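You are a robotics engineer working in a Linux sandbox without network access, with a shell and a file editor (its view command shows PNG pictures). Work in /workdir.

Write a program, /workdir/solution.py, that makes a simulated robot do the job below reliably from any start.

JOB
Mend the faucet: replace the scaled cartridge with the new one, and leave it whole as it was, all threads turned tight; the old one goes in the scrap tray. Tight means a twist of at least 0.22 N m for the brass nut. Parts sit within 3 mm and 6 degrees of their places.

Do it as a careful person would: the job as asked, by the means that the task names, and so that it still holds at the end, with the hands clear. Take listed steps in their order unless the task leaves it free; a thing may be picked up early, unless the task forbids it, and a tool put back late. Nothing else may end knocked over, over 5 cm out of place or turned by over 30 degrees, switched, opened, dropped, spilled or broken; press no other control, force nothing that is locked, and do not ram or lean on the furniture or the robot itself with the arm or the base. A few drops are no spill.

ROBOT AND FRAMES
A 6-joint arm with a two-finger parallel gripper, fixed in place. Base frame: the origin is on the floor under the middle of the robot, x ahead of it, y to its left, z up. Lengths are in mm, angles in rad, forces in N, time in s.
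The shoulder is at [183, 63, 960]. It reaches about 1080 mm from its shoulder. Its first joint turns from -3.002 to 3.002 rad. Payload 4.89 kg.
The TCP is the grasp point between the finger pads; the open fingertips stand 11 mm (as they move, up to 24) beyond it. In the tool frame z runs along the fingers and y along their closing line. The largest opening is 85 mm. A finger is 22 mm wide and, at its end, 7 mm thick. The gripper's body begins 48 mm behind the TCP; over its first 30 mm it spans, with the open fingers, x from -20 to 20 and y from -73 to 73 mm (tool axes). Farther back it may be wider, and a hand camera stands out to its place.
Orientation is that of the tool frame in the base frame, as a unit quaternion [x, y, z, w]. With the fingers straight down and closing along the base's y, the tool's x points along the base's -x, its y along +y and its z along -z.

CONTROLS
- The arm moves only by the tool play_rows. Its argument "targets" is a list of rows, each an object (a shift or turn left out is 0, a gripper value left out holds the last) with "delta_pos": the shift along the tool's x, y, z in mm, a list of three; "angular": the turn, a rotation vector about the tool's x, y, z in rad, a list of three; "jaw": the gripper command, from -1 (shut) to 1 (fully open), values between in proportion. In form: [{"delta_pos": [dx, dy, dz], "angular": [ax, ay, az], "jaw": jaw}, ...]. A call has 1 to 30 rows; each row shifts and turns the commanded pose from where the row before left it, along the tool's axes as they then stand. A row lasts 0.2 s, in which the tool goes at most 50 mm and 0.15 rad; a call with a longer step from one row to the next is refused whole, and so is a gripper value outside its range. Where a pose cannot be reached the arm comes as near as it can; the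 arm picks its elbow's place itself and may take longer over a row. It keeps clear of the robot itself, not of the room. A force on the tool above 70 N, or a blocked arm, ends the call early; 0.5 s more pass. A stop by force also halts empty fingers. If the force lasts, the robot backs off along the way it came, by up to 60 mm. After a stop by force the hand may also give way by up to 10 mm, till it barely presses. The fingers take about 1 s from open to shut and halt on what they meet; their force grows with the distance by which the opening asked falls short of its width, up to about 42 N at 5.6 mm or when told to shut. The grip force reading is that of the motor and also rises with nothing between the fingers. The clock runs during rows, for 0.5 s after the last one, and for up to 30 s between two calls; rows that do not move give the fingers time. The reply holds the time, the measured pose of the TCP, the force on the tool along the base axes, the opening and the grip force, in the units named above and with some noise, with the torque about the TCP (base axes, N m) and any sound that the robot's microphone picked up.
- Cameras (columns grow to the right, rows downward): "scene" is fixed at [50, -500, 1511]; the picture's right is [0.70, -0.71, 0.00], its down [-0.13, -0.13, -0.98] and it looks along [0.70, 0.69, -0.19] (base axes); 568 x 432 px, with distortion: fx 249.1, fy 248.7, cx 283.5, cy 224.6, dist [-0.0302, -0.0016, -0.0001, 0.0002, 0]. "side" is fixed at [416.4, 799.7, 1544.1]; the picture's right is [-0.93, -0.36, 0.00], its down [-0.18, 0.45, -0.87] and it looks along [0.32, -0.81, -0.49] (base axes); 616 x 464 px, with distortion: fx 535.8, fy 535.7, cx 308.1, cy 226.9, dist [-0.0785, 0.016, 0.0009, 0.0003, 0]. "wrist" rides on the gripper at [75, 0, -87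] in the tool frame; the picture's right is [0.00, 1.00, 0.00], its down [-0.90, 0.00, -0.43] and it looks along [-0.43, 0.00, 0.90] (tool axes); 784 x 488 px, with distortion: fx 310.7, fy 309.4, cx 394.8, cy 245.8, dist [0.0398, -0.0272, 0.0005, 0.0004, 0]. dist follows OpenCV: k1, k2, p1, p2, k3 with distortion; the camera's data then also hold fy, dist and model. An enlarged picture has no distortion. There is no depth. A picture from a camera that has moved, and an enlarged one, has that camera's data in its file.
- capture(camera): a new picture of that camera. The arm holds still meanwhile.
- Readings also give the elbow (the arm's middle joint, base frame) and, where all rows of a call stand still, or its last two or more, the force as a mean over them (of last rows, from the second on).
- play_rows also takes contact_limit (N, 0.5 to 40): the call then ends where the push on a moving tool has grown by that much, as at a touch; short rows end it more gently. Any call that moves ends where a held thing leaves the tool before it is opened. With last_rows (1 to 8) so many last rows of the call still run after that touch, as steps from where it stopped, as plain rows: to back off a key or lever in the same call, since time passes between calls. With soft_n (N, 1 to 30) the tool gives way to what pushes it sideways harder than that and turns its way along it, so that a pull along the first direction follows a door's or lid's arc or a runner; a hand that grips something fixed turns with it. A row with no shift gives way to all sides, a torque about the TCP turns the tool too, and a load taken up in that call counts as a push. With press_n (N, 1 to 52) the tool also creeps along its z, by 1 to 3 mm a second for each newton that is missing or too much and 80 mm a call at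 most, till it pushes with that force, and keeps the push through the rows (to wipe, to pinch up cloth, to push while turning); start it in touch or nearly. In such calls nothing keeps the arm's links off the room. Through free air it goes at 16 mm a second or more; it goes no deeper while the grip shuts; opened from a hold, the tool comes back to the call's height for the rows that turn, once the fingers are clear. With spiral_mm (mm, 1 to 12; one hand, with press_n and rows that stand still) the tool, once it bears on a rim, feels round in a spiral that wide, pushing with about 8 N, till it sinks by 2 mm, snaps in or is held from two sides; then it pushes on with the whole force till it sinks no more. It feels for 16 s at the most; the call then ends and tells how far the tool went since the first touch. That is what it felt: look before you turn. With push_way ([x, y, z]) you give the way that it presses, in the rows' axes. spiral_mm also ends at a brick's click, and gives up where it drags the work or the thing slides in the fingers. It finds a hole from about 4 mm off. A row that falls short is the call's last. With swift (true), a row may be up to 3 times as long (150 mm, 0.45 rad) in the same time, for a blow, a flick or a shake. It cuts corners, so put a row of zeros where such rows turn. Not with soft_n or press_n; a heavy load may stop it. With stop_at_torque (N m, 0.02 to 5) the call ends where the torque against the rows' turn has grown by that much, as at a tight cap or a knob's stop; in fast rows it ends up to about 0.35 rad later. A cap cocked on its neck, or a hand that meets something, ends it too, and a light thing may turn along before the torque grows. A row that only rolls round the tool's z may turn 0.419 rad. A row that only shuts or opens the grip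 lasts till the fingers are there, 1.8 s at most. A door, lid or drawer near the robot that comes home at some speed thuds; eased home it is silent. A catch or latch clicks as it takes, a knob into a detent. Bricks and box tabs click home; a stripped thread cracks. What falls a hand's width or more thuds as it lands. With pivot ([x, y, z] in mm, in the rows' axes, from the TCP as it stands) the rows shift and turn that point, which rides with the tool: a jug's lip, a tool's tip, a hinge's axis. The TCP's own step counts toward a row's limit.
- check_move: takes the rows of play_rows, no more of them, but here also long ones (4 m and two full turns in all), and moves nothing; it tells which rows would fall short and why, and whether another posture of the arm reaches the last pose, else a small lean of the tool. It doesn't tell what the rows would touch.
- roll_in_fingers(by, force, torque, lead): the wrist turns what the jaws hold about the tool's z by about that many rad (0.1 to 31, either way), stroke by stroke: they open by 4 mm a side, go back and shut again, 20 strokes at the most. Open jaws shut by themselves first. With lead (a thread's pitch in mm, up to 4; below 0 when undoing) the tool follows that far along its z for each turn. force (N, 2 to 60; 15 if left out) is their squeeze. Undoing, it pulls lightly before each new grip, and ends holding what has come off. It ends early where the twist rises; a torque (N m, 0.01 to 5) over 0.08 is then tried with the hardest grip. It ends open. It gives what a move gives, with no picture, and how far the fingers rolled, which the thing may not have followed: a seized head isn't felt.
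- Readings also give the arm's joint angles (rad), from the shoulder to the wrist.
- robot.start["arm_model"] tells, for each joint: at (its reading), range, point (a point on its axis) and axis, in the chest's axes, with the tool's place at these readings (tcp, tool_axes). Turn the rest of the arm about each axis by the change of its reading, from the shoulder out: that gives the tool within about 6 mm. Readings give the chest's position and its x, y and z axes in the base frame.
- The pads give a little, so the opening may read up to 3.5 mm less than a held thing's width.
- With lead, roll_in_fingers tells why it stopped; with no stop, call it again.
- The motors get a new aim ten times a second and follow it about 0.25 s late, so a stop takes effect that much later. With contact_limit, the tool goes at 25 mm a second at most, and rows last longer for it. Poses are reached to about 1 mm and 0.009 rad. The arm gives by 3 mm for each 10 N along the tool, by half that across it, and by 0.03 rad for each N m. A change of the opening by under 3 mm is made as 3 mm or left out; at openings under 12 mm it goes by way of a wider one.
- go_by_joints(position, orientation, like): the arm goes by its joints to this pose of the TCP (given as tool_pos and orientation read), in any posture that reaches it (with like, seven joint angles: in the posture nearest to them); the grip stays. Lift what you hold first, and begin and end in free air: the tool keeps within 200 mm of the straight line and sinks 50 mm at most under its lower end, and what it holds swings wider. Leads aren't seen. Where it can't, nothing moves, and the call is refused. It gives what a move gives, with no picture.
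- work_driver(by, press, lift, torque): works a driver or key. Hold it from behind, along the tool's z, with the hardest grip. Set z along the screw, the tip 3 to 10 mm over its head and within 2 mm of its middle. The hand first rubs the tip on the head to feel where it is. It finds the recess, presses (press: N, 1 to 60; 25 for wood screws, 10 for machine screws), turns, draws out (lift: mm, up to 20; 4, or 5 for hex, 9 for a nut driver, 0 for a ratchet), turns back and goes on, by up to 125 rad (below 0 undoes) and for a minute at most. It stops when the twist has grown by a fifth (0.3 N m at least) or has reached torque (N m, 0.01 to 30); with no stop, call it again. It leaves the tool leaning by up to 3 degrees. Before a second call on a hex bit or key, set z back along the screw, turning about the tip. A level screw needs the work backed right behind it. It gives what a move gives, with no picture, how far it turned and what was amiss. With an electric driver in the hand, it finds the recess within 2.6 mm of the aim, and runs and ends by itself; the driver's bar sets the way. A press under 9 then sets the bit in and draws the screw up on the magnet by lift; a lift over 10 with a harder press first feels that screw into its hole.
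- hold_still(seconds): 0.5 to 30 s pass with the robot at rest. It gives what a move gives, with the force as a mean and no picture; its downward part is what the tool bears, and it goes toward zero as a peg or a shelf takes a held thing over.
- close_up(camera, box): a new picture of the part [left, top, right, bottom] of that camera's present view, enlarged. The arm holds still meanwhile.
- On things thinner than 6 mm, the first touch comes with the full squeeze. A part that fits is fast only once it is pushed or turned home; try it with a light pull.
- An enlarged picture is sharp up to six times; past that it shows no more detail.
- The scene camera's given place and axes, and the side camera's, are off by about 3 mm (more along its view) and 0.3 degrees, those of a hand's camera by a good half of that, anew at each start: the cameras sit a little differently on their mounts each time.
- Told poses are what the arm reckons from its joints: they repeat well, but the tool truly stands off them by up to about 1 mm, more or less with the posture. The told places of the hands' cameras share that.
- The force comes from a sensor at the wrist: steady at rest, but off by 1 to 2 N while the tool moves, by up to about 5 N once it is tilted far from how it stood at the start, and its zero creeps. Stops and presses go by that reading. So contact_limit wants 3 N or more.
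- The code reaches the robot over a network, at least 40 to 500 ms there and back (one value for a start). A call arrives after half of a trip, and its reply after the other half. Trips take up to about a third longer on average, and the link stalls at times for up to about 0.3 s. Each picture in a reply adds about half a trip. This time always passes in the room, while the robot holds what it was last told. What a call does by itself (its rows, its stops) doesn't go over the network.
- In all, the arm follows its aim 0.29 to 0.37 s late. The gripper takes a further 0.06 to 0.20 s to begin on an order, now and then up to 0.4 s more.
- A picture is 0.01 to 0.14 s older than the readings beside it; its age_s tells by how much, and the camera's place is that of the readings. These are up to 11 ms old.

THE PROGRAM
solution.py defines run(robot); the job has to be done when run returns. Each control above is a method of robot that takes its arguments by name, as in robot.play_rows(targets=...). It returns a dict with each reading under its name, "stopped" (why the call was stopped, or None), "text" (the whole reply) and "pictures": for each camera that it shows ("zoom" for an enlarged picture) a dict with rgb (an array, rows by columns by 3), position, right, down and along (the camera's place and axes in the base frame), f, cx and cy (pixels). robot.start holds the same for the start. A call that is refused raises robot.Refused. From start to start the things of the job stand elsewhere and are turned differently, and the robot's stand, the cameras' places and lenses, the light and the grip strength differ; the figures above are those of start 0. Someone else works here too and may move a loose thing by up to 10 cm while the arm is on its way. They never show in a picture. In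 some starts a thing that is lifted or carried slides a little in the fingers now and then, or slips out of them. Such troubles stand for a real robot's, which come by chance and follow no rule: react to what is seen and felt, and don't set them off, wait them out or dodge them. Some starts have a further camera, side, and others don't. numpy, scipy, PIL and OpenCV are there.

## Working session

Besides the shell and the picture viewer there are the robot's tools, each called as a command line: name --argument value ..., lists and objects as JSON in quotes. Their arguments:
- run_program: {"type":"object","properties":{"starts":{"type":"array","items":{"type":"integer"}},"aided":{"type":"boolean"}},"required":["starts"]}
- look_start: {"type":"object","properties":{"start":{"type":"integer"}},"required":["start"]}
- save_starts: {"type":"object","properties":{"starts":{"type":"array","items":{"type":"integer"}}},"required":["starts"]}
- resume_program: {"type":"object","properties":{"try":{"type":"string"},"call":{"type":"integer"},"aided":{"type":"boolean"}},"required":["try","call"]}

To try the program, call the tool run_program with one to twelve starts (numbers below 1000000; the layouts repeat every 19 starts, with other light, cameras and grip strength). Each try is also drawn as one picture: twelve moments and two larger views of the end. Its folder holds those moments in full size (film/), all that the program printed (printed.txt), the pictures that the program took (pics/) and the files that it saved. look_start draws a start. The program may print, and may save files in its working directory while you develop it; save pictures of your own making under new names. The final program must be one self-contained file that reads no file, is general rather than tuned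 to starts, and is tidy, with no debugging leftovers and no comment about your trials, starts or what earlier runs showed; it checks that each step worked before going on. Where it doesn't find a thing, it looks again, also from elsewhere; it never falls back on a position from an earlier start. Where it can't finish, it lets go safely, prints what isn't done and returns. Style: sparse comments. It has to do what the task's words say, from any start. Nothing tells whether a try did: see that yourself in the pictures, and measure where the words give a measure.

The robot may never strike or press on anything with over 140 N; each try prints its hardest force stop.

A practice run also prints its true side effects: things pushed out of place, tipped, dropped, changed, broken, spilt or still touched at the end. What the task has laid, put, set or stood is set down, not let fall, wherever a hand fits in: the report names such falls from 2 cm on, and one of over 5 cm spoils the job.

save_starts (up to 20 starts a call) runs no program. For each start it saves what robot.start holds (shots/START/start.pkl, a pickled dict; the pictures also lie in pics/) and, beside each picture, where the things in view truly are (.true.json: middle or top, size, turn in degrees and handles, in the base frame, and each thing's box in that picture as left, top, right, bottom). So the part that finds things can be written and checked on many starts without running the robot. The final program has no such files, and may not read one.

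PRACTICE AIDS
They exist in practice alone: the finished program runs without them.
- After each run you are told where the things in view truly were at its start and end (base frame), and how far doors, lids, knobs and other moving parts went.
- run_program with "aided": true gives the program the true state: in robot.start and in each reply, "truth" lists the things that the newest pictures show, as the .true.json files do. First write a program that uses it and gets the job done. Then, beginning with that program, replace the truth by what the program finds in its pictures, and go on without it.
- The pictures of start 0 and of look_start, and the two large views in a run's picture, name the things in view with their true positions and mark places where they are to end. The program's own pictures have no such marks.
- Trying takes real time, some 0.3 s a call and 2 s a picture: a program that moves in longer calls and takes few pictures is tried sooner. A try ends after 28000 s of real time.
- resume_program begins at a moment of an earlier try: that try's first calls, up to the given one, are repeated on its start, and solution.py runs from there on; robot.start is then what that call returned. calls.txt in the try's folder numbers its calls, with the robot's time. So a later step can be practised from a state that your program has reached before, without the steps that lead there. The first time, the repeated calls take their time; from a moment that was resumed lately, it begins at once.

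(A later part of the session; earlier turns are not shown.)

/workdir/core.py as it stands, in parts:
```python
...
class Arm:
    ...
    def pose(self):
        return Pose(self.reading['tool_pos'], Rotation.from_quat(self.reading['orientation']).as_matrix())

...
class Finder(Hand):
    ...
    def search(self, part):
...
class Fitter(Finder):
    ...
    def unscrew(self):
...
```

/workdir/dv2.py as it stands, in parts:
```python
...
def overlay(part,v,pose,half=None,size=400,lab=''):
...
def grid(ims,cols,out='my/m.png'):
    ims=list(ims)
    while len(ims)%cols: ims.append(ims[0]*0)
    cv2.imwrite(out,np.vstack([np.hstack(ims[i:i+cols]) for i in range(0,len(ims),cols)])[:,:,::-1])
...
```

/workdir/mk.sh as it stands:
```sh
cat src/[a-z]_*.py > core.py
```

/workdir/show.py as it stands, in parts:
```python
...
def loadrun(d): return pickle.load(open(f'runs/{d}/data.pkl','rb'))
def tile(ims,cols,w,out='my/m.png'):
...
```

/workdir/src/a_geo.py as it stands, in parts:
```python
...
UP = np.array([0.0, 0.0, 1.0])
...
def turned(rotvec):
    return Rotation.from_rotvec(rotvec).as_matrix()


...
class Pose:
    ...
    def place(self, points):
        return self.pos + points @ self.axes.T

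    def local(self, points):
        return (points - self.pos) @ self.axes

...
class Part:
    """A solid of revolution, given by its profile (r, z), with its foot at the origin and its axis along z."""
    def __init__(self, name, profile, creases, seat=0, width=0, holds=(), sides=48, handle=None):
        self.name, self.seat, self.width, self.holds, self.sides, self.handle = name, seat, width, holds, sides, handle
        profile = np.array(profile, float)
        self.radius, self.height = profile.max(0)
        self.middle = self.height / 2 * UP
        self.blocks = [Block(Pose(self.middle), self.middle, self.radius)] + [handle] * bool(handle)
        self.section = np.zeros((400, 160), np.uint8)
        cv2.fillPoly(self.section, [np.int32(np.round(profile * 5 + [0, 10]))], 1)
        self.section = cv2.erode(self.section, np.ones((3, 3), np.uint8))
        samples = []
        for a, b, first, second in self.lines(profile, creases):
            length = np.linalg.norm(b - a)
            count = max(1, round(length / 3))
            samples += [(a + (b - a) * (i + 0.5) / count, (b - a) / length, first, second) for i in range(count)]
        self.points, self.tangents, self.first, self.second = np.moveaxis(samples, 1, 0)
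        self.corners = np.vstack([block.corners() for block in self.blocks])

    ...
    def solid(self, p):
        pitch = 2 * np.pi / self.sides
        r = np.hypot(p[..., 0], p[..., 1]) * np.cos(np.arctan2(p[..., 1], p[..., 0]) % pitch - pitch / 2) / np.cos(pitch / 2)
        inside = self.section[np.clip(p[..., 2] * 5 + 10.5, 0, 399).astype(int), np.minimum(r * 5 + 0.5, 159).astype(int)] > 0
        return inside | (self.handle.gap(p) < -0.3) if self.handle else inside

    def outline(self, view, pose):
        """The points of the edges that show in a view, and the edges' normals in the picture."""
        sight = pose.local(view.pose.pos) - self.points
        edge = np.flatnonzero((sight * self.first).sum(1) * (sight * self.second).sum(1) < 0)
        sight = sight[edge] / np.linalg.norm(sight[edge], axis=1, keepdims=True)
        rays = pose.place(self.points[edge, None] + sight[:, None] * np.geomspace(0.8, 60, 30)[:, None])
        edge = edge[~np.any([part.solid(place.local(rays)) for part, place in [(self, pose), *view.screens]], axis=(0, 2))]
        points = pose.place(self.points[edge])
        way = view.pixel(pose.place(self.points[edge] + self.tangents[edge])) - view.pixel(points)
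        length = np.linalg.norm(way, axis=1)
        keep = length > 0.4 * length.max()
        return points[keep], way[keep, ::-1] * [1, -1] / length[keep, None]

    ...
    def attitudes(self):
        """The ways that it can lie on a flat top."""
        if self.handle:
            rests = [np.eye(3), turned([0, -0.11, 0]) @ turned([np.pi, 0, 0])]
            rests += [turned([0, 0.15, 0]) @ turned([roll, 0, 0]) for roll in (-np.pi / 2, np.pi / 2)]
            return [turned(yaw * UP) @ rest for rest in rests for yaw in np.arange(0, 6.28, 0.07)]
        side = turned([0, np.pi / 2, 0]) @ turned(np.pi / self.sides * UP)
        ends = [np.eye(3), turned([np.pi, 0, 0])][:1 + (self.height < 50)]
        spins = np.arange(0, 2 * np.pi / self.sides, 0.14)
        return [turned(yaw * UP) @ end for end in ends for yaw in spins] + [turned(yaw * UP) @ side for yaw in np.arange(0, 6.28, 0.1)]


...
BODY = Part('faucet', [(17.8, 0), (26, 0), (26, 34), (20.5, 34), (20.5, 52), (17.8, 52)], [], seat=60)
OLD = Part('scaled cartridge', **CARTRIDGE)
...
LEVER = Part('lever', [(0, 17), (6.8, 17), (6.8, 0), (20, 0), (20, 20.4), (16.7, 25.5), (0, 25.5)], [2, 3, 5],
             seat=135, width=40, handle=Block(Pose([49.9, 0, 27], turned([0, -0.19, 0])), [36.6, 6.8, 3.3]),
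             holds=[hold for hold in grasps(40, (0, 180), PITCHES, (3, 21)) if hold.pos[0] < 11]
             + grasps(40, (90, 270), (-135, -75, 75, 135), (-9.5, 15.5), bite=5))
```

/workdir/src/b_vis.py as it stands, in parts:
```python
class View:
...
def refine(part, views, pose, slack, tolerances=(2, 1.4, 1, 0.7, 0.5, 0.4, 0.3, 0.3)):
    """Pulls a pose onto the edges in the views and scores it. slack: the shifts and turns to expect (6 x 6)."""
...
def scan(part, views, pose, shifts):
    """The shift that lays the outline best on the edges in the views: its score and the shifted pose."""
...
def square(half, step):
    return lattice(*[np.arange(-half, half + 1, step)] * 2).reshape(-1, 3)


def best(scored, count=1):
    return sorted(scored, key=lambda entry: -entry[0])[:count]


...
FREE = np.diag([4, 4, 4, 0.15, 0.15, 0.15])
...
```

```bash
cd /workdir && cut -c1-190 runs/024_start8/log.txt | sed -n '/#344 /,$p'; python3 show.py 2 560 024_start11=remove 2>&1 | tail -3; cat show.py
```

```text
     #344 21r {'contact_limit': 4} t=686.2 p=[489.4, -447.4, 1066.5] F=[-0.7, 0.5, 0.9] Tz=0.0 op=0.0 gf=23.8 j6=-1.803 ['stopped in row 19: the force on the tool changed by as much as was a
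     #345 3r  t=687.6 p=[489.4, -447.4, 1066.4] F=[-0.7, 0.7, 6.8] Tz=-0.01 op=0.0 gf=25.6 j6=-1.803 
     #346 3r  t=689.0 p=[489.4, -447.5, 1066.3] F=[-1.4, 1.6, 12.4] Tz=0.0 op=0.0 gf=29.4 j6=-1.803 
     #347 3r  t=690.3 p=[489.4, -447.5, 1066.2] F=[-1.9, 2.5, 18.9] Tz=-0.01 op=0.0 gf=30.2 j6=-1.803 
     #348 3r  t=691.7 p=[489.4, -447.5, 1066.1] F=[-2.0, 2.8, 25.0] Tz=0.0 op=0.0 gf=29.7 j6=-1.803 
     #349 3r  t=693.1 p=[489.5, -446.9, 1064.8] F=[-2.7, 3.2, 28.7] Tz=-0.01 op=0.0 gf=29.8 j6=-1.803 ['heard: snap']
     #350 6r  t=695.1 p=[489.4, -446.8, 1080.0] F=[-0.9, 0.6, -0.6] Tz=-0.01 op=0.0 gf=24.2 j6=-1.803 ['heard: pop']
          TRUE faucet lever [515.0, -425.0, 1031.0] yaw -135.0 tilt 5 [1008.0, 1054.0]
   > inspect lever
     #351 2r  t=696.4 p=[489.0, -446.7, 1123.1] F=[-1.0, 0.6, -0.7] Tz=-0.01 op=0.0 gf=24.2 j6=-1.803 
     #352 13r  t=699.7 p=[475.6, -433.7, 1122.1] F=[-1.2, -0.2, -0.4] Tz=-0.02 op=0.0 gf=24.3 j6=0.0 
     #353 2r  t=700.9 p=[476.0, -434.1, 1088.1] F=[-0.9, 0.6, 0.2] Tz=-0.01 op=0.0 gf=24.3 j6=-0.002 
     #354 1r  t=702.9 p=[476.0, -434.0, 1088.0] F=[-1.5, 0.3, 0.2] Tz=-0.01 op=84.7 gf=0.0 j6=-0.002 ['mean force: [-1.25, 0.49, 0.14]']
     #355 picture 52
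     < slab_motion <[0.1 0.1 0. ] tilt 0 yaw 0.0> 0.0s
       fit (0.41, <[ 490.4 -448.1 1014.7] tilt 2 yaw 44.2>) expected 
   < inspect <[ 490.4 -447.8 1015.2] tilt 0 yaw 44.2> 0.3s
 #356 1r  t=704.3 p=[475.8, -433.8, 1109.7] F=[-0.7, 0.6, -0.4] Tz=-0.03 op=84.7 gf=0.1 j6=-0.002 
 #357 7r  t=706.4 p=[418.9, -374.5, 1289.4] F=[-0.7, 1.0, -0.8] Tz=0.0 op=84.7 gf=0.1 j6=-0.297 
import sys,pickle,cv2,numpy as np
def loadrun(d): return pickle.load(open(f'runs/{d}/data.pkl','rb'))
def tile(ims,cols,w,out='my/m.png'):
    o=[]
    for lab,im in ims:
        h=int(w*0.625); s=min(w/im.shape[1],h/im.shape[0])
        im=cv2.resize(np.ascontiguousarray(im[:,:,::-1]),None,fx=s,fy=s,interpolation=cv2.INTER_AREA if s<1 else cv2.INTER_CUBIC)
        c=np.zeros((h,w,3),np.uint8); c[:min(h,im.shape[0]),:min(w,im.shape[1])]=im[:h,:w]
        cv2.putText(c,lab,(4,14),0,0.45,(0,255,255),1); o.append(c)
    while len(o)%cols: o.append(o[0]*0)
    cv2.imwrite(out,np.vstack([np.hstack(o[i:i+cols]) for i in range(0,len(o),cols)]))
if __name__=='__main__':
    cols,w=int(sys.argv[1]),int(sys.argv[2]); ims=[]
    for a in sys.argv[3:]:
        d,tags=a.split('=')
        D=loadrun(d)
        for t in tags.split(','):
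            ims+=[(d+' '+e['tag'],e['pic']['rgb']) for e in D if e['tag'].startswith(t)]
    tile(ims,cols,w)
```

```bash
cd /workdir && cat > pv.py <<'E'
import sys; from show import *
cols,w=int(sys.argv[1]),int(sys.argv[2]); ims=[]
for a in sys.argv[3:]:
    d,ks=a.split('='); D=loadrun(d)
    ims+=[(f"{d} {k} "+D[int(k)]['tag'].split('/')[-1],D[int(k)]['pic']['rgb']) for k in ks.split(',')]
tile(ims,cols,w)
E
python3 pv.py 2 600 024_start11=14,15,16,17; cat dv2.py
```

```text
from core import *
from show import *
import pickle,glob,time
np.set_printoptions(suppress=True,precision=2,linewidth=200)
M=pickle.load(open('mounts.pkl','rb'))
PARTS={'faucet lever':LEVER,'faucet dome':DOME,'brass nut':NUT,'scaled cartridge':OLD,'new cartridge':NEW}
def overlay(part,v,pose,half=None,size=400,lab=''):
    P,n=part.outline(v,pose); p=v.pixel(P)
    c=(p.min(0)+p.max(0))/2; h=half or (p.max(0)-p.min(0)).max()*0.62; s=size/2/h
    A=np.array([[s,0,size/2-s*c[0]],[0,s,size/2-s*c[1]]])
    im=cv2.warpAffine(v.rgb,A,(size,size),flags=cv2.INTER_CUBIC)
    im=np.uint8(np.clip(im*(150/max(np.percentile(im,75),1)),0,255))
    _,m=match(v,P,n,0.3)
    for q,w in zip(p,m): cv2.circle(im,tuple(np.int32(np.round((q*s+A[:,2])*4))),5,(0,255,0) if w>0.4 else (255,0,255),-1,cv2.LINE_AA,2)
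    cv2.putText(im,lab,(4,14),0,0.45,(255,255,0),1)
    return im
def grid(ims,cols,out='my/m.png'):
    ims=list(ims)
    while len(ims)%cols: ims.append(ims[0]*0)
    cv2.imwrite(out,np.vstack([np.hstack(ims[i:i+cols]) for i in range(0,len(ims),cols)])[:,:,::-1])
def views(d,tag,m=None):
    if m is None: m=M['020_'+d.split('_')[1]][0]
    return [View(e['pic'],m) for e in loadrun(d) if e['tag']==tag]
```

View /workdir/my/m.png

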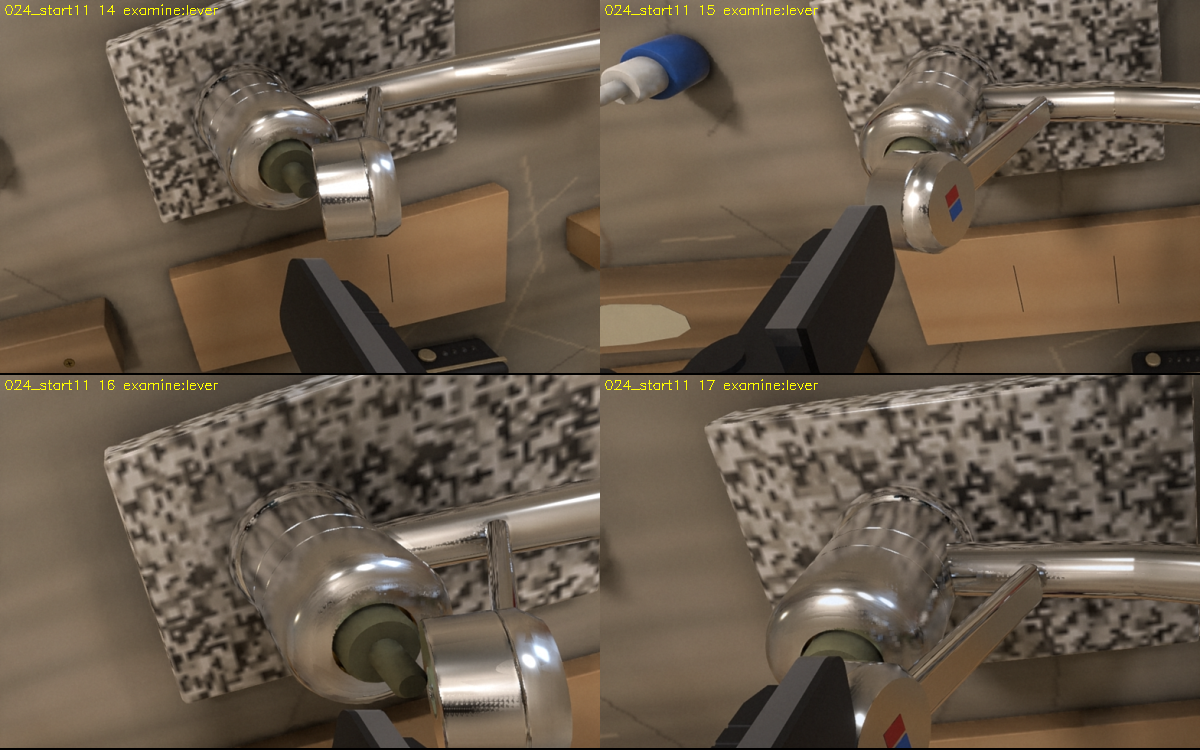

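```bash
cd /workdir && for s in 3 5 8 9; do echo "== $s"; grep -B7 -A0 "slipped out" runs/024_start$s/log.txt | grep -v "^ *! \(remove\|fit\|pick\)" | cut -c1-170 | grep -v "^--" | tail -16; done
```

```text
== 3
       #175 picture 30
         fit (0.77, <[771.2 221.8 880.1] tilt 0 yaw 150.0>) expected 
     < confirm True 0.2s
     #176 1r  t=347.8 p=[771.9, 221.5, 951.4] F=[0.7, 0.4, 0.1] Tz=-0.01 op=58.3 gf=0.1 j6=-0.67 
     #177 10r {'contact_limit': 7} t=350.6 p=[771.8, 221.6, 905.9] F=[-0.5, 0.2, 0.3] Tz=0.0 op=58.3 gf=0.1 j6=-0.668 
     #178 1r  t=352.6 p=[771.9, 221.6, 905.6] F=[-0.5, 0.3, 1.0] Tz=0.0 op=46.4 gf=19.5 j6=-0.668 ['mean force: [-0.32, 0.28, 0.85]']
     #179 12r {'contact_limit': 15} t=354.9 p=[771.7, 221.5, 944.9] F=[-0.1, 0.6, 0.1] Tz=-0.02 op=43.6 gf=0.1 j6=-0.668 ['stopped in row 9: the held thing left the tool;
== 5
     #240 9r {'contact_limit': 7} t=489.8 p=[216.8, -694.9, 905.4] F=[0.2, -0.5, 0.2] Tz=0.0 op=67.2 gf=0.1 j6=0.005 
     #241 1r  t=491.4 p=[215.8, -694.7, 905.4] F=[0.4, -0.3, 0.6] Tz=0.0 op=54.0 gf=17.1 j6=0.003 ['mean force: [0.33, -0.33, 0.49]']
     #242 12r {'contact_limit': 15} t=494.6 p=[216.9, -694.4, 960.1] F=[0.0, -0.4, -0.7] Tz=-0.01 op=54.0 gf=17.4 j6=0.005 
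          TRUE faucet dome [216.0, -694.0, 951.0] yaw -146.0 tilt 0 [935.0, 967.0]
   > insert dome
     #243 4r  t=496.2 p=[216.7, -694.5, 1074.7] F=[0.3, -0.5, -0.2] Tz=0.01 op=50.7 gf=0.1 j6=0.005 ['stopped in row 4: the held thing left the tool; the commanded pose i
          TRUE faucet dome [200.0, -705.0, 896.0] yaw -139.0 tilt 0 [880.0, 912.0]
   ! insert Setback('the dome slipped out of the fingers')
== 8
       #44 21r {'contact_limit': 40} t=71.8 p=[490.5, -448.6, 1082.5] F=[0.3, 0.2, -0.9] Tz=-0.01 op=40.0 gf=40.1 j6=1.33 ['heard: pop']
            TRUE faucet lever [515.0, -425.0, 1075.0] yaw -135.0 tilt 0 [1056.0, 1094.0]
     #45 1r  t=73.4 p=[490.5, -448.6, 1082.3] F=[0.3, 0.0, -1.3] Tz=-0.01 op=40.0 gf=20.5 j6=1.33 ['mean force: [0.16, -0.04, -1.03]']
   > put_down [(656, 3)]
     #46 11r  t=77.5 p=[235.7, -674.0, 1075.8] F=[0.4, 0.4, 0.2] Tz=0.01 op=36.1 gf=0.1 j6=0.058 ['heard: thud', 'stopped in row 11: the held thing left the tool; the com
          TRUE faucet lever [371.0, -666.0, 908.0] yaw -173.0 tilt 133 [869.0, 947.0]
          TRUE faucet lever [383.0, -645.0, 893.0] yaw -166.0 tilt 174 [869.0, 917.0]
   ! put_down Setback('the lever slipped out of the fingers')
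== 9
     #220 11r {'contact_limit': 15} t=417.1 p=[916.2, 218.5, 959.0] F=[0.9, 1.1, -1.2] Tz=-0.01 op=46.4 gf=19.5 j6=0.871 
          TRUE brass nut [916.0, 219.0, 946.0] yaw -30.0 tilt 0 [935.0, 958.0]
   > insert brass nut
     #221 4r  t=418.8 p=[873.1, 206.9, 1074.6] F=[1.0, 0.3, -0.6] Tz=0.01 op=46.4 gf=19.6 j6=0.862 
          TRUE brass nut [873.0, 207.0, 1062.0] yaw -30.0 tilt 0 [1050.0, 1073.0]
     #222 25r  t=423.5 p=[697.5, 503.3, 1075.3] F=[2.0, -0.1, 0.2] Tz=0.01 op=42.4 gf=0.1 j6=-1.557 ['heard: thud', 'stopped in row 21: the held thing left the tool; the 
          TRUE brass nut [657.0, 430.0, 894.0] yaw 116.0 tilt 174 [880.0, 908.0]
   ! insert Setback('the brass nut slipped out of the fingers')
       #446 picture 84
         fit (0.48, <[559.8 481.6 902.5] tilt 90 yaw 134.9>) expected 
     < confirm True 0.2s
     #447 1r  t=798.1 p=[570.7, 492.7, 961.7] F=[1.4, 0.7, -0.5] Tz=0.02 op=58.7 gf=0.1 j6=-0.201 
     #448 10r {'contact_limit': 7} t=800.8 p=[570.8, 492.5, 916.6] F=[1.1, 1.4, -1.3] Tz=0.03 op=58.7 gf=0.1 j6=-0.201 
     #449 1r  t=802.7 p=[570.8, 492.4, 916.7] F=[1.1, 1.5, -0.9] Tz=0.03 op=46.7 gf=19.5 j6=-0.201 ['mean force: [1.09, 1.27, -0.98]']
     #450 11r {'contact_limit': 15} t=804.1 p=[570.7, 492.4, 940.4] F=[1.0, 0.6, -1.1] Tz=0.01 op=42.4 gf=0.1 j6=-0.201 ['stopped in row 5: the held thing left the tool; 
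```

```bash
cd /workdir && cut -c1-150 runs/024_start9/log.txt | sed -n '/> fit brass/,$p' | grep -v "^ *#[0-9]* [0-9]*r \|picture\|> release\|> check_hold\|> confirm\|< examine\|> search" | head -90
```

```text
 > fit brass nut
   > pick brass nut
     > choose_hold brass nut <[917.8 218.  879.3] tilt 0 yaw 119.7> True
     < choose_hold <[ 0.   0.  25.5] tilt 180 yaw 15.0> 0.1s
          TRUE brass nut [932.0, 227.0, 892.0] yaw 30.0 tilt 0 [880.0, 903.0]
            TRUE brass nut [966.0, 247.0, 892.0] yaw 29.0 tilt 0 [880.0, 903.0]
         fit (0.10, <[923.  227.8 879.3] tilt 0 yaw 121.0>) expected 
     < confirm False 0.2s
   ! pick Setback('the brass nut is no longer where it was')
 ! fit Setback('the brass nut is no longer where it was')
 > let_go
          TRUE brass nut [1004.0, 269.0, 892.0] yaw 29.0 tilt 0 [880.0, 903.0]
 > fit brass nut
   > pick brass nut
       > examine brass nut [917.8 218.  879.5] 1.57
         < locate (0.14, <[887.7 264.6 902.7] tilt 90 yaw 59.5>) 1.7s
       < changed_spots ([991.5 268.1 891.5], [415.5 760.1 895.5], [724.5 664.1 891.5], [853.5 298.1 891.5]) 0.1s
       < changed_spots ([412.5 760.1 895.5], [988.5 283.1 891.5], [844.5 313.1 891.5], [793.5 472.1 891.5]) 0.1s
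       > examine brass nut [886.5 295.1 879.5] 1.57
         < locate (0.20, <[875.9 293.4 879.5] tilt 0 yaw 25.1>) 1.8s
       > examine brass nut [991.5 268.1 879.5] 1.57
         < locate (0.62, <[1003.9  269.   879.1] tilt 0 yaw -0.5>) 1.8s
     > choose_hold brass nut <[1003.9  269.   879.1] tilt 0 yaw -0.5> True
     < choose_hold <[-6.7 -1.8 28.1] tilt 150 yaw -165.0> 5.7s
         fit (0.75, <[1004.3  269.   878.8] tilt 0 yaw -0.8>) expected 
     < confirm True 0.2s
          TRUE brass nut [977.0, 262.0, 939.0] yaw 29.0 tilt 0 [927.0, 951.0]
   > put_down [(522, 3)]
          TRUE brass nut [978.0, 262.0, 984.0] yaw 29.0 tilt 0 [973.0, 996.0]
          TRUE brass nut [916.0, 218.0, 985.0] yaw -30.0 tilt 0 [974.0, 997.0]
          TRUE brass nut [916.0, 217.0, 948.0] yaw -30.0 tilt 0 [936.0, 959.0]
         fit (0.85, <[917.4 215.9 934.1] tilt 0 yaw -59.9>) expected <[916.3 216.9 934.5] tilt 0 yaw -59.9>
          TRUE brass nut [915.0, 218.0, 938.0] yaw -30.0 tilt 0 [926.0, 950.0]
          TRUE brass nut [916.0, 218.0, 892.0] yaw -30.0 tilt 0 [880.0, 903.0]
         fit (0.64, <[915.3 218.1 879. ] tilt 0 yaw -59.9>) expected 
     < confirm True 0.2s
   > pick brass nut
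     > choose_hold brass nut <[915.3 218.1 879. ] tilt 0 yaw -59.9> True
     < choose_hold <[ 0.   0.  25.5] tilt 180 yaw -165.0> 0.1s
         fit (0.76, <[916.2 218.  878.9] tilt 0 yaw -59.5>) expected 
     < confirm True 0.2s
          TRUE brass nut [916.0, 219.0, 946.0] yaw -30.0 tilt 0 [935.0, 958.0]
   > insert brass nut
          TRUE brass nut [873.0, 207.0, 1062.0] yaw -30.0 tilt 0 [1050.0, 1073.0]
          TRUE brass nut [657.0, 430.0, 894.0] yaw 116.0 tilt 174 [880.0, 908.0]
   ! insert Setback('the brass nut slipped out of the fingers')
 ! fit Setback('the brass nut slipped out of the fingers')
 > let_go
 > fit brass nut
   > pick brass nut
       > examine brass nut [697.5 503.3 918. ] 1.57
         < locate (0.18, <[739.7 543.2 902.6] tilt 90 yaw -134.3>) 1.8s
       < changed_spots ([655.5 427.1 891.5], [415.5 757.1 895.5], [850.5 301.1 891.5], [724.5 664.1 891.5]) 0.1s
       < changed_spots ([652.5 430.1 891.5], [412.5 760.1 895.5], [847.5 310.1 891.5], [793.5 469.1 891.5]) 0.1s
       > examine brass nut [712.5 583.1 918. ] 1.57
         < locate (0.25, <[729.2 530.5 941.2] tilt 90 yaw -134.7>) 1.4s
       > examine brass nut [652.5 430.1 879.5] 1.57
         < locate (0.73, <[654.6 429.1 902.3] tilt 180 yaw 15.5>) 1.3s
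     > choose_hold brass nut <[654.6 429.1 902.3] tilt 180 yaw 15.5> True
     < choose_hold <[-4.9  4.9 -5.1] tilt 30 yaw 135.0> 17.6s
         fit (0.59, <[654.8 429.  902. ] tilt 180 yaw 15.4>) expected 
     < confirm True 0.1s
          TRUE brass nut [654.0, 429.0, 892.0] yaw 105.0 tilt 180 [880.0, 903.0]
          TRUE brass nut [641.0, 405.0, 939.0] yaw 105.0 tilt 180 [928.0, 951.0]
   > put_down [(522, 3)]
          TRUE brass nut [641.0, 405.0, 1005.0] yaw 105.0 tilt 180 [994.0, 1017.0]
          TRUE brass nut [931.0, 201.0, 1016.0] yaw -15.0 tilt 90 [982.0, 1050.0]
          TRUE brass nut [931.0, 201.0, 959.0] yaw -15.0 tilt 90 [925.0, 993.0]
         fit (0.66, <[928.6 190.6 957.2] tilt 89 yaw 164.4>) expected <[928.3 190.4 958. ] tilt 90 yaw 164.6>
          TRUE brass nut [931.0, 201.0, 949.0] yaw -15.0 tilt 90 [915.0, 983.0]
          TRUE brass nut [931.0, 201.0, 903.0] yaw -15.0 tilt 90 [869.0, 937.0]
         fit (0.57, <[928.8 190.2 902.3] tilt 90 yaw 165.0>) expected 
     < confirm True 0.1s
   > pick brass nut
     > choose_hold brass nut <[928.8 190.2 902.3] tilt 90 yaw 165.0> True
     < choose_hold <[-9.5  9.5  2.8] tilt 75 yaw -45.0> 3.1s
         fit (0.58, <[928.8 189.7 902. ] tilt 90 yaw 165.0>) expected 
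     < confirm True 0.1s
          TRUE brass nut [928.0, 187.0, 956.0] yaw -15.0 tilt 90 [922.0, 990.0]
   > put_down [(522, 3)]
          TRUE brass nut [928.0, 187.0, 1008.0] yaw -15.0 tilt 90 [974.0, 1042.0]
          TRUE brass nut [572.0, 487.0, 1007.0] yaw -45.0 tilt 90 [973.0, 1041.0]
          TRUE brass nut [572.0, 487.0, 958.0] yaw -45.0 tilt 90 [924.0, 992.0]
         fit (0.55, <[564.6 479.4 956.2] tilt 90 yaw 134.9>) expected <[563.5 478.8 957.3] tilt 90 yaw 135.2>
          TRUE brass nut [571.0, 486.0, 949.0] yaw -45.0 tilt 90 [915.0, 983.0]
          TRUE brass nut [572.0, 487.0, 903.0] yaw -45.0 tilt 90 [869.0, 937.0]
         fit (0.61, <[563.4 478.2 902.4] tilt 90 yaw 134.8>) expected 
     < confirm True 0.1s
   > pick brass nut
     > choose_hold brass nut <[563.4 478.2 902.4] tilt 90 yaw 134.8> True
```

```bash
cd /workdir && cat > st.py <<'E'
import re,sys,glob,numpy as np
np.set_printoptions(suppress=True,precision=1,linewidth=200)
def nums(s): return np.array([float(x) for x in re.findall(r'-?\d+\.?\d*',s)])
for d in sorted(glob.glob(f'runs/{sys.argv[1]}_*'),key=lambda d:int(d.split('start')[1])):
    L=open(d+'/log.txt').read()
    m=re.search(r'< measure_faucet <\[(.*?)\] tilt 0 yaw (.*?)>',L); f=nums(m[1]); yaw=np.radians(float(m[2]))
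    u=re.search(r'> unscrew(.*?)> put_down',L,re.S)
    out=''
    if u:
        R=[(nums(p),nums(F),float(j)) for p,F,j in re.findall(r'p=\[(.*?)\] F=\[(.*?)\] .* gf=[2-5]\d\.\d j6=(\S+)',u[1])]
        P=np.array([r[0] for r in R[:-2]]); F=np.array([r[1] for r in R[:-2]])
        e=(P.mean(0)-f)[:2]; b=np.arctan2(f[1],f[0]-60)
        rot=lambda e,a:np.array([e[0]*np.cos(a)+e[1]*np.sin(a),-e[0]*np.sin(a)+e[1]*np.cos(a)])
        out=f'contact-logo base {e} faucet {rot(e,yaw)} radial {rot(e,b)} Fmax {np.hypot(F[:,0],F[:,1]).max():.0f}'
    sc=[(n.split()[-1][:3],s) for n,s in re.findall(r'> inspect ([a-z ]+)\n(?:.*\n)*?\s+fit \((\S+),',L)]
    print(d[5:],f[2],out,' '.join(a+b[1:] for a,b in sc),'spiral' if 'spiral_mm' in L else '')
E
python3 st.py 024
```

```text
024_start1 880.2 contact-logo base [0.1 0.2] faucet [ 0.2 -0.1] radial [0.1 0.2] Fmax 6 lev.59 dom.52 nut.67 car.47 car.76 nut.68 dom.54 lev.61 
024_start2 879.5 contact-logo base [0.1 0.1] faucet [ 0.  -0.1] radial [0.1 0. ] Fmax 7 lev.57 dom.51 nut.66 car.52 car.76 nut.67 dom.54 lev.58 
024_start3 880.1 contact-logo base [-0.3 -0.2] faucet [0.  0.4] radial [-0.4  0. ] Fmax 4 lev.58 dom.58 nut.70 car.56 car.84 nut.75 dom.64 lev.56 
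024_start4 880.0 contact-logo base [ 0.2 -0.5] faucet [-0.5  0.2] radial [-0.2 -0.6] Fmax 4 lev.59 dom.50 nut.67 car.50 car.78 nut.68 dom.53 lev.57 
024_start5 880.3 contact-logo base [0.3 0. ] faucet [ 0.2 -0.2] radial [0.2 0.3] Fmax 2 lev.63 dom.57 nut.72 car.54 car.79 nut.70 dom.62 lev.63 
024_start6 879.5 contact-logo base [-0.4  0.2] faucet [0.5 0.1] radial [-0.1  0.5] Fmax 5 lev.58 dom.52 nut.73 car.58 car.81 nut.73 dom.59 lev.56 
024_start7 880.5 contact-logo base [0.5 0.2] faucet [-0.2 -0.5] radial [ 0.5 -0.2] Fmax 4 lev.57 dom.51 nut.71 car.55 car.80 nut.73 dom.50 lev.55 
024_start8 880.2 contact-logo base [ 0.2 -0.4] faucet [-0.1 -0.4] radial [ 0.4 -0.1] Fmax 6 lev.59 dom.57 nut.70 car.59 car.83 nut.74 dom.47 lev.41 
024_start9 879.5 contact-logo base [-0.2  0.2] faucet [0.2 0. ] radial [-0.   0.2] Fmax 5 lev.55 dom.52 nut.71 car.61 car.83 
024_start10 880.2 contact-logo base [0.8 0.1] faucet [-0.5 -0.6] radial [ 0.6 -0.5] Fmax 7 lev.54 dom.48 nut.70 car.51 car.75 nut.71 dom.54 lev.49 
024_start11 880.1  lev.57 
024_start12 880.3 contact-logo base [-0.2 -0.6] faucet [-0.6  0.2] radial [-0.1 -0.6] Fmax 3 lev.60 dom.56 nut.71 car.55 car.81 nut.71 dom.59 lev.60 
```

```bash
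cd /workdir && python3 - <<'E'
def sub(f,a,b):
    s=open(f).read(); assert s.count(a)==1,(f,a,s.count(a)); open(f,'w').write(s.replace(a,b))
sub('src/a_geo.py',"""        self.name, self.seat, self.width, self.holds, self.sides, self.handle = name, seat, width, holds, sides, handle
""","""        self.name, self.seat, self.width, self.holds, self.sides, self.handle = name, seat, width, holds, sides, handle
        self.hub = Part(name, profile, creases) if handle else self
        self.period = 2 * np.pi / (1 if handle else sides)
""")
sub('src/a_geo.py',"""        edge = edge[~np.any([part.solid(place.local(rays)) for part, place in [(self, pose), *view.screens]], axis=(0, 2))]
""","""        hidden = np.any([part.solid(place.local(rays)) for part, place in [(self, pose), *view.screens]], axis=2)
        edge = edge[~(hidden.any(0) if (~hidden.any(0)).sum() > 20 else hidden[0])]
""")
sub('src/a_geo.py',"spins = np.arange(0, 2 * np.pi / self.sides, 0.14)","spins = np.arange(0, self.period, 0.14)")
s=open('src/b_vis.py').read()
s+='''

def locate_leaning(part, views, spot):
    """Like locate, but slower and for any attitude: the part may lean on something or hang from it."""
    ways = [turned(yaw * UP) @ turned([0, tilt, 0]) for tilt in np.arange(0, 3.1, 0.22)
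            for yaw in np.linspace(0, 2 * np.pi, 1 + int(28 * np.sin(tilt)), endpoint=False)]
    shifts = np.vstack([square(45, 3) + rise * UP for rise in np.arange(-12, 49, 3)])
    rough = [scan(part.hub, views, Pose(spot + 12 * UP - axes @ part.middle, axes), shifts) for axes in ways]
    hubs = best((refine(part.hub, views, pose, FREE) for _, pose in best(rough, 30)), 8)
    spun = [scan(part, views, pose.spun(spin), square(2, 2)) for _, pose in hubs for spin in np.arange(0, part.period, 0.07)]
    poses = best((refine(part, views, pose, FREE) for _, pose in best(spun, 10)), 3)
    return best(refine(part, views, pose, FREE) for _, pose in poses)[0]
'''
open('src/b_vis.py','w').write(s)
E
sh mk.sh; cat > t17.py <<'E'
from dv2 import *
D=loadrun('024_start11')
F=Pose(*D[14]['faucet'])
V=[View(D[k]['pic'],D[k]['mount']) for k in (14,15)]
for v in V: v.screens=[(BODY,F+60*UP),(OLD,F+78*UP)]
t=time.time(); s,p=locate_leaning(LEVER,V,F.pos+135*UP); print(s,p.pos,np.degrees(p.tilt),time.time()-t)
grid([overlay(LEVER,v,p) for v in V],2)
E
python3 t17.py; nproc
```

```text
0.4145886948186408 [ 623.92  528.49 1035.47] 73.32286630753623 20.921776294708252
2
```

View /workdir/my/m.png

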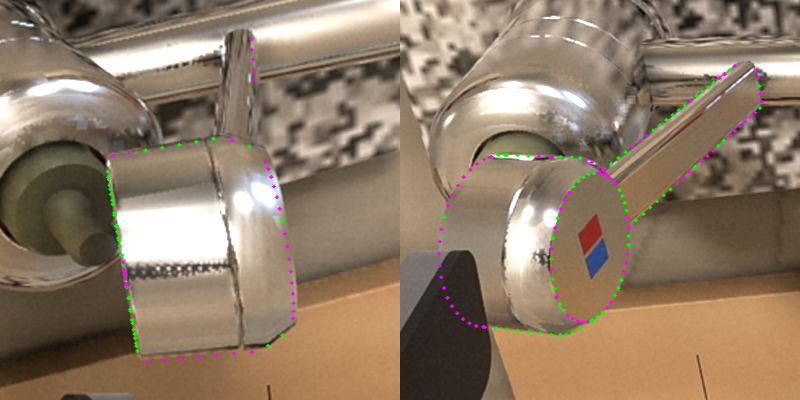

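```bash
cd /workdir && grep -H "heard" runs/024_*/log.txt | sed 's/runs.024_//; s/.log.txt: */ /; s/{.*}//; s/t=[0-9.]* //; s/Tz.*j6=[-0-9.]*//' | cut -c1-110 | grep -v "21r"; cut -c1-170 runs/024_start1/log.txt | sed -n '/> tighten/,/< tighten/p' | awk '{for(i=1;i<=NF;i++) if($i ~ /^Tz=/) printf "%s ", substr($i,4)} END{print ""}'; for s in 2 3 4 5 6 7 8 10 12; do sed -n '/> tighten/,/< tighten/p' runs/024_start$s/log.txt | awk '{for(i=1;i<=NF;i++) if($i ~ /^Tz=/) printf "%s ", substr($i,4)} END{print ""}'; grep -A8 "> inspect brass" runs/024_start$s/log.txt | grep slab_motion | tail -1; done
```

```text
start1 #307 3r  p=[763.1, -70.7, 1065.1] F=[-2.5, 0.9, 32.7]  ['heard: snap']
start10 #296 3r  p=[625.2, 526.7, 1065.3] F=[-3.3, -4.2, 36.7]  ['heard: snap']
start12 #286 3r  p=[663.9, -70.7, 1065.4] F=[-4.0, -1.0, 24.5]  ['heard: snap']
start2 #292 3r  p=[660.5, 490.1, 1064.2] F=[-0.1, 0.2, 31.6]  ['heard: snap']
start3 #299 3r  p=[590.1, 492.7, 1065.1] F=[-2.3, -1.5, 15.6]  ['heard: snap']
start4 #287 3r  p=[696.1, 527.4, 1065.1] F=[-3.7, 0.7, 35.6]  ['heard: snap']
start5 #292 3r  p=[455.8, -484.6, 1065.3] F=[-2.8, 2.6, 23.7]  ['heard: snap']
start6 #284 3r  p=[518.1, 490.7, 1064.6] F=[-3.9, -2.4, 26.2]  ['heard: snap']
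start7 #290 3r  p=[553.7, 524.6, 1065.3] F=[-2.6, 0.5, 33.1]  ['heard: snap']
start8 #46 11r  p=[235.7, -674.0, 1075.8] F=[0.4, 0.4, 0.2]  ['heard: thud', 'stopped in row 11: the held thin
start8 #349 3r  p=[489.5, -446.9, 1064.8] F=[-2.7, 3.2, 28.7]  ['heard: snap']
start8 #350 6r  p=[489.4, -446.8, 1080.0] F=[-0.9, 0.6, -0.6]  ['heard: pop']
start9 #222 25r  p=[697.5, 503.3, 1075.3] F=[2.0, -0.1, 0.2]  ['heard: thud', 'stopped in row 21: the held thi
0.15 0.09 0.05 0.19 0.05 0.17 0.36 0.17 0.32 0.28 0.23 0.02 0.49 0.26 0.29 0.42 0.28 0.4 0.51 0.45 0.22 0.34 0.52 0.04 0.62 0.75 0.23 0.46 0.21 0.52 
0.32 0.08 -0.1 0.41 0.28 0.03 0.36 0.22 0.23 0.15 0.23 0.03 0.37 0.38 0.16 0.17 0.27 0.26 0.46 0.36 0.23 0.16 0.17 0.31 0.72 0.53 0.45 0.37 0.35 0.25 
     < slab_motion <[-0.2  1.1  0. ] tilt 0 yaw -0.7> 0.0s
0.01 -0.05 0.29 0.19 0.37 -0.13 0.48 0.19 0.31 0.22 0.21 0.1 0.59 0.24 0.07 0.78 0.39 0.48 0.12 0.3 0.44 0.83 0.53 0.55 0.31 0.22 0.39 
     < slab_motion <[-0.2  0.9  0. ] tilt 0 yaw -0.5> 0.0s
0.23 -0.09 0.16 0.11 -0.1 -0.09 0.37 0.13 0.42 -0.03 -0.14 0.02 0.32 0.06 0.18 0.61 0.59 0.56 0.5 0.3 0.07 
     < slab_motion <[ 0.  -0.2  0. ] tilt 0 yaw 0.0> 0.0s
0.4 0.16 0.09 0.26 0.44 0.25 -0.12 -0.09 0.29 0.5 0.48 0.44 0.24 0.31 0.39 
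     < slab_motion <[0.2 0.1 0. ] tilt 0 yaw -0.1> 0.0s
0.19 0.07 0.19 0.53 0.18 0.26 0.29 0.27 0.2 0.38 0.18 0.14 0.7 0.44 0.36 0.15 0.24 0.12 0.77 0.56 0.35 0.6 0.35 0.22 
     < slab_motion <[-0.   0.9  0. ] tilt 0 yaw -0.5> 0.0s
0.32 -0.12 -0.14 0.36 0.17 -0.01 0.27 -0.02 0.03 0.5 0.24 0.31 0.07 0.1 0.25 0.65 0.37 0.28 0.28 0.32 0.32 0.56 0.59 0.47 0.26 0.25 0.26 
     < slab_motion <[-0.6  1.3  0. ] tilt 0 yaw -0.7> 0.0s
0.18 0.15 0.12 0.43 0.36 0.22 0.19 0.08 0.05 0.45 0.34 0.13 0.11 0.16 0.22 0.51 0.21 0.38 0.16 0.35 0.13 0.63 0.29 0.32 0.39 0.25 0.1 0.8 0.57 0.37 0.45 0.42 0.29 
     < slab_motion <[-0.3  0.8  0. ] tilt 0 yaw -0.3> 0.0s
0.21 0.12 0.17 0.33 0.05 0.12 0.39 0.2 0.22 0.07 0.2 0.04 0.45 0.22 0.09 0.59 0.48 0.25 0.25 0.28 0.17 0.58 0.4 0.32 0.31 0.26 0.32 0.65 0.54 0.39 0.32 0.39 0.34 
     < slab_motion <[-0.4  0.4  0. ] tilt 0 yaw -0.4> 0.0s
0.41 0.26 0.09 0.38 0.29 0.24 0.09 0.09 0.07 0.5 0.25 0.17 0.18 0.12 0.18 0.5 0.47 0.26 0.29 0.4 0.3 0.68 0.65 0.45 0.41 0.4 0.31 
     < slab_motion <[-0.1  0.4  0. ] tilt 0 yaw -0.4> 0.0s
```

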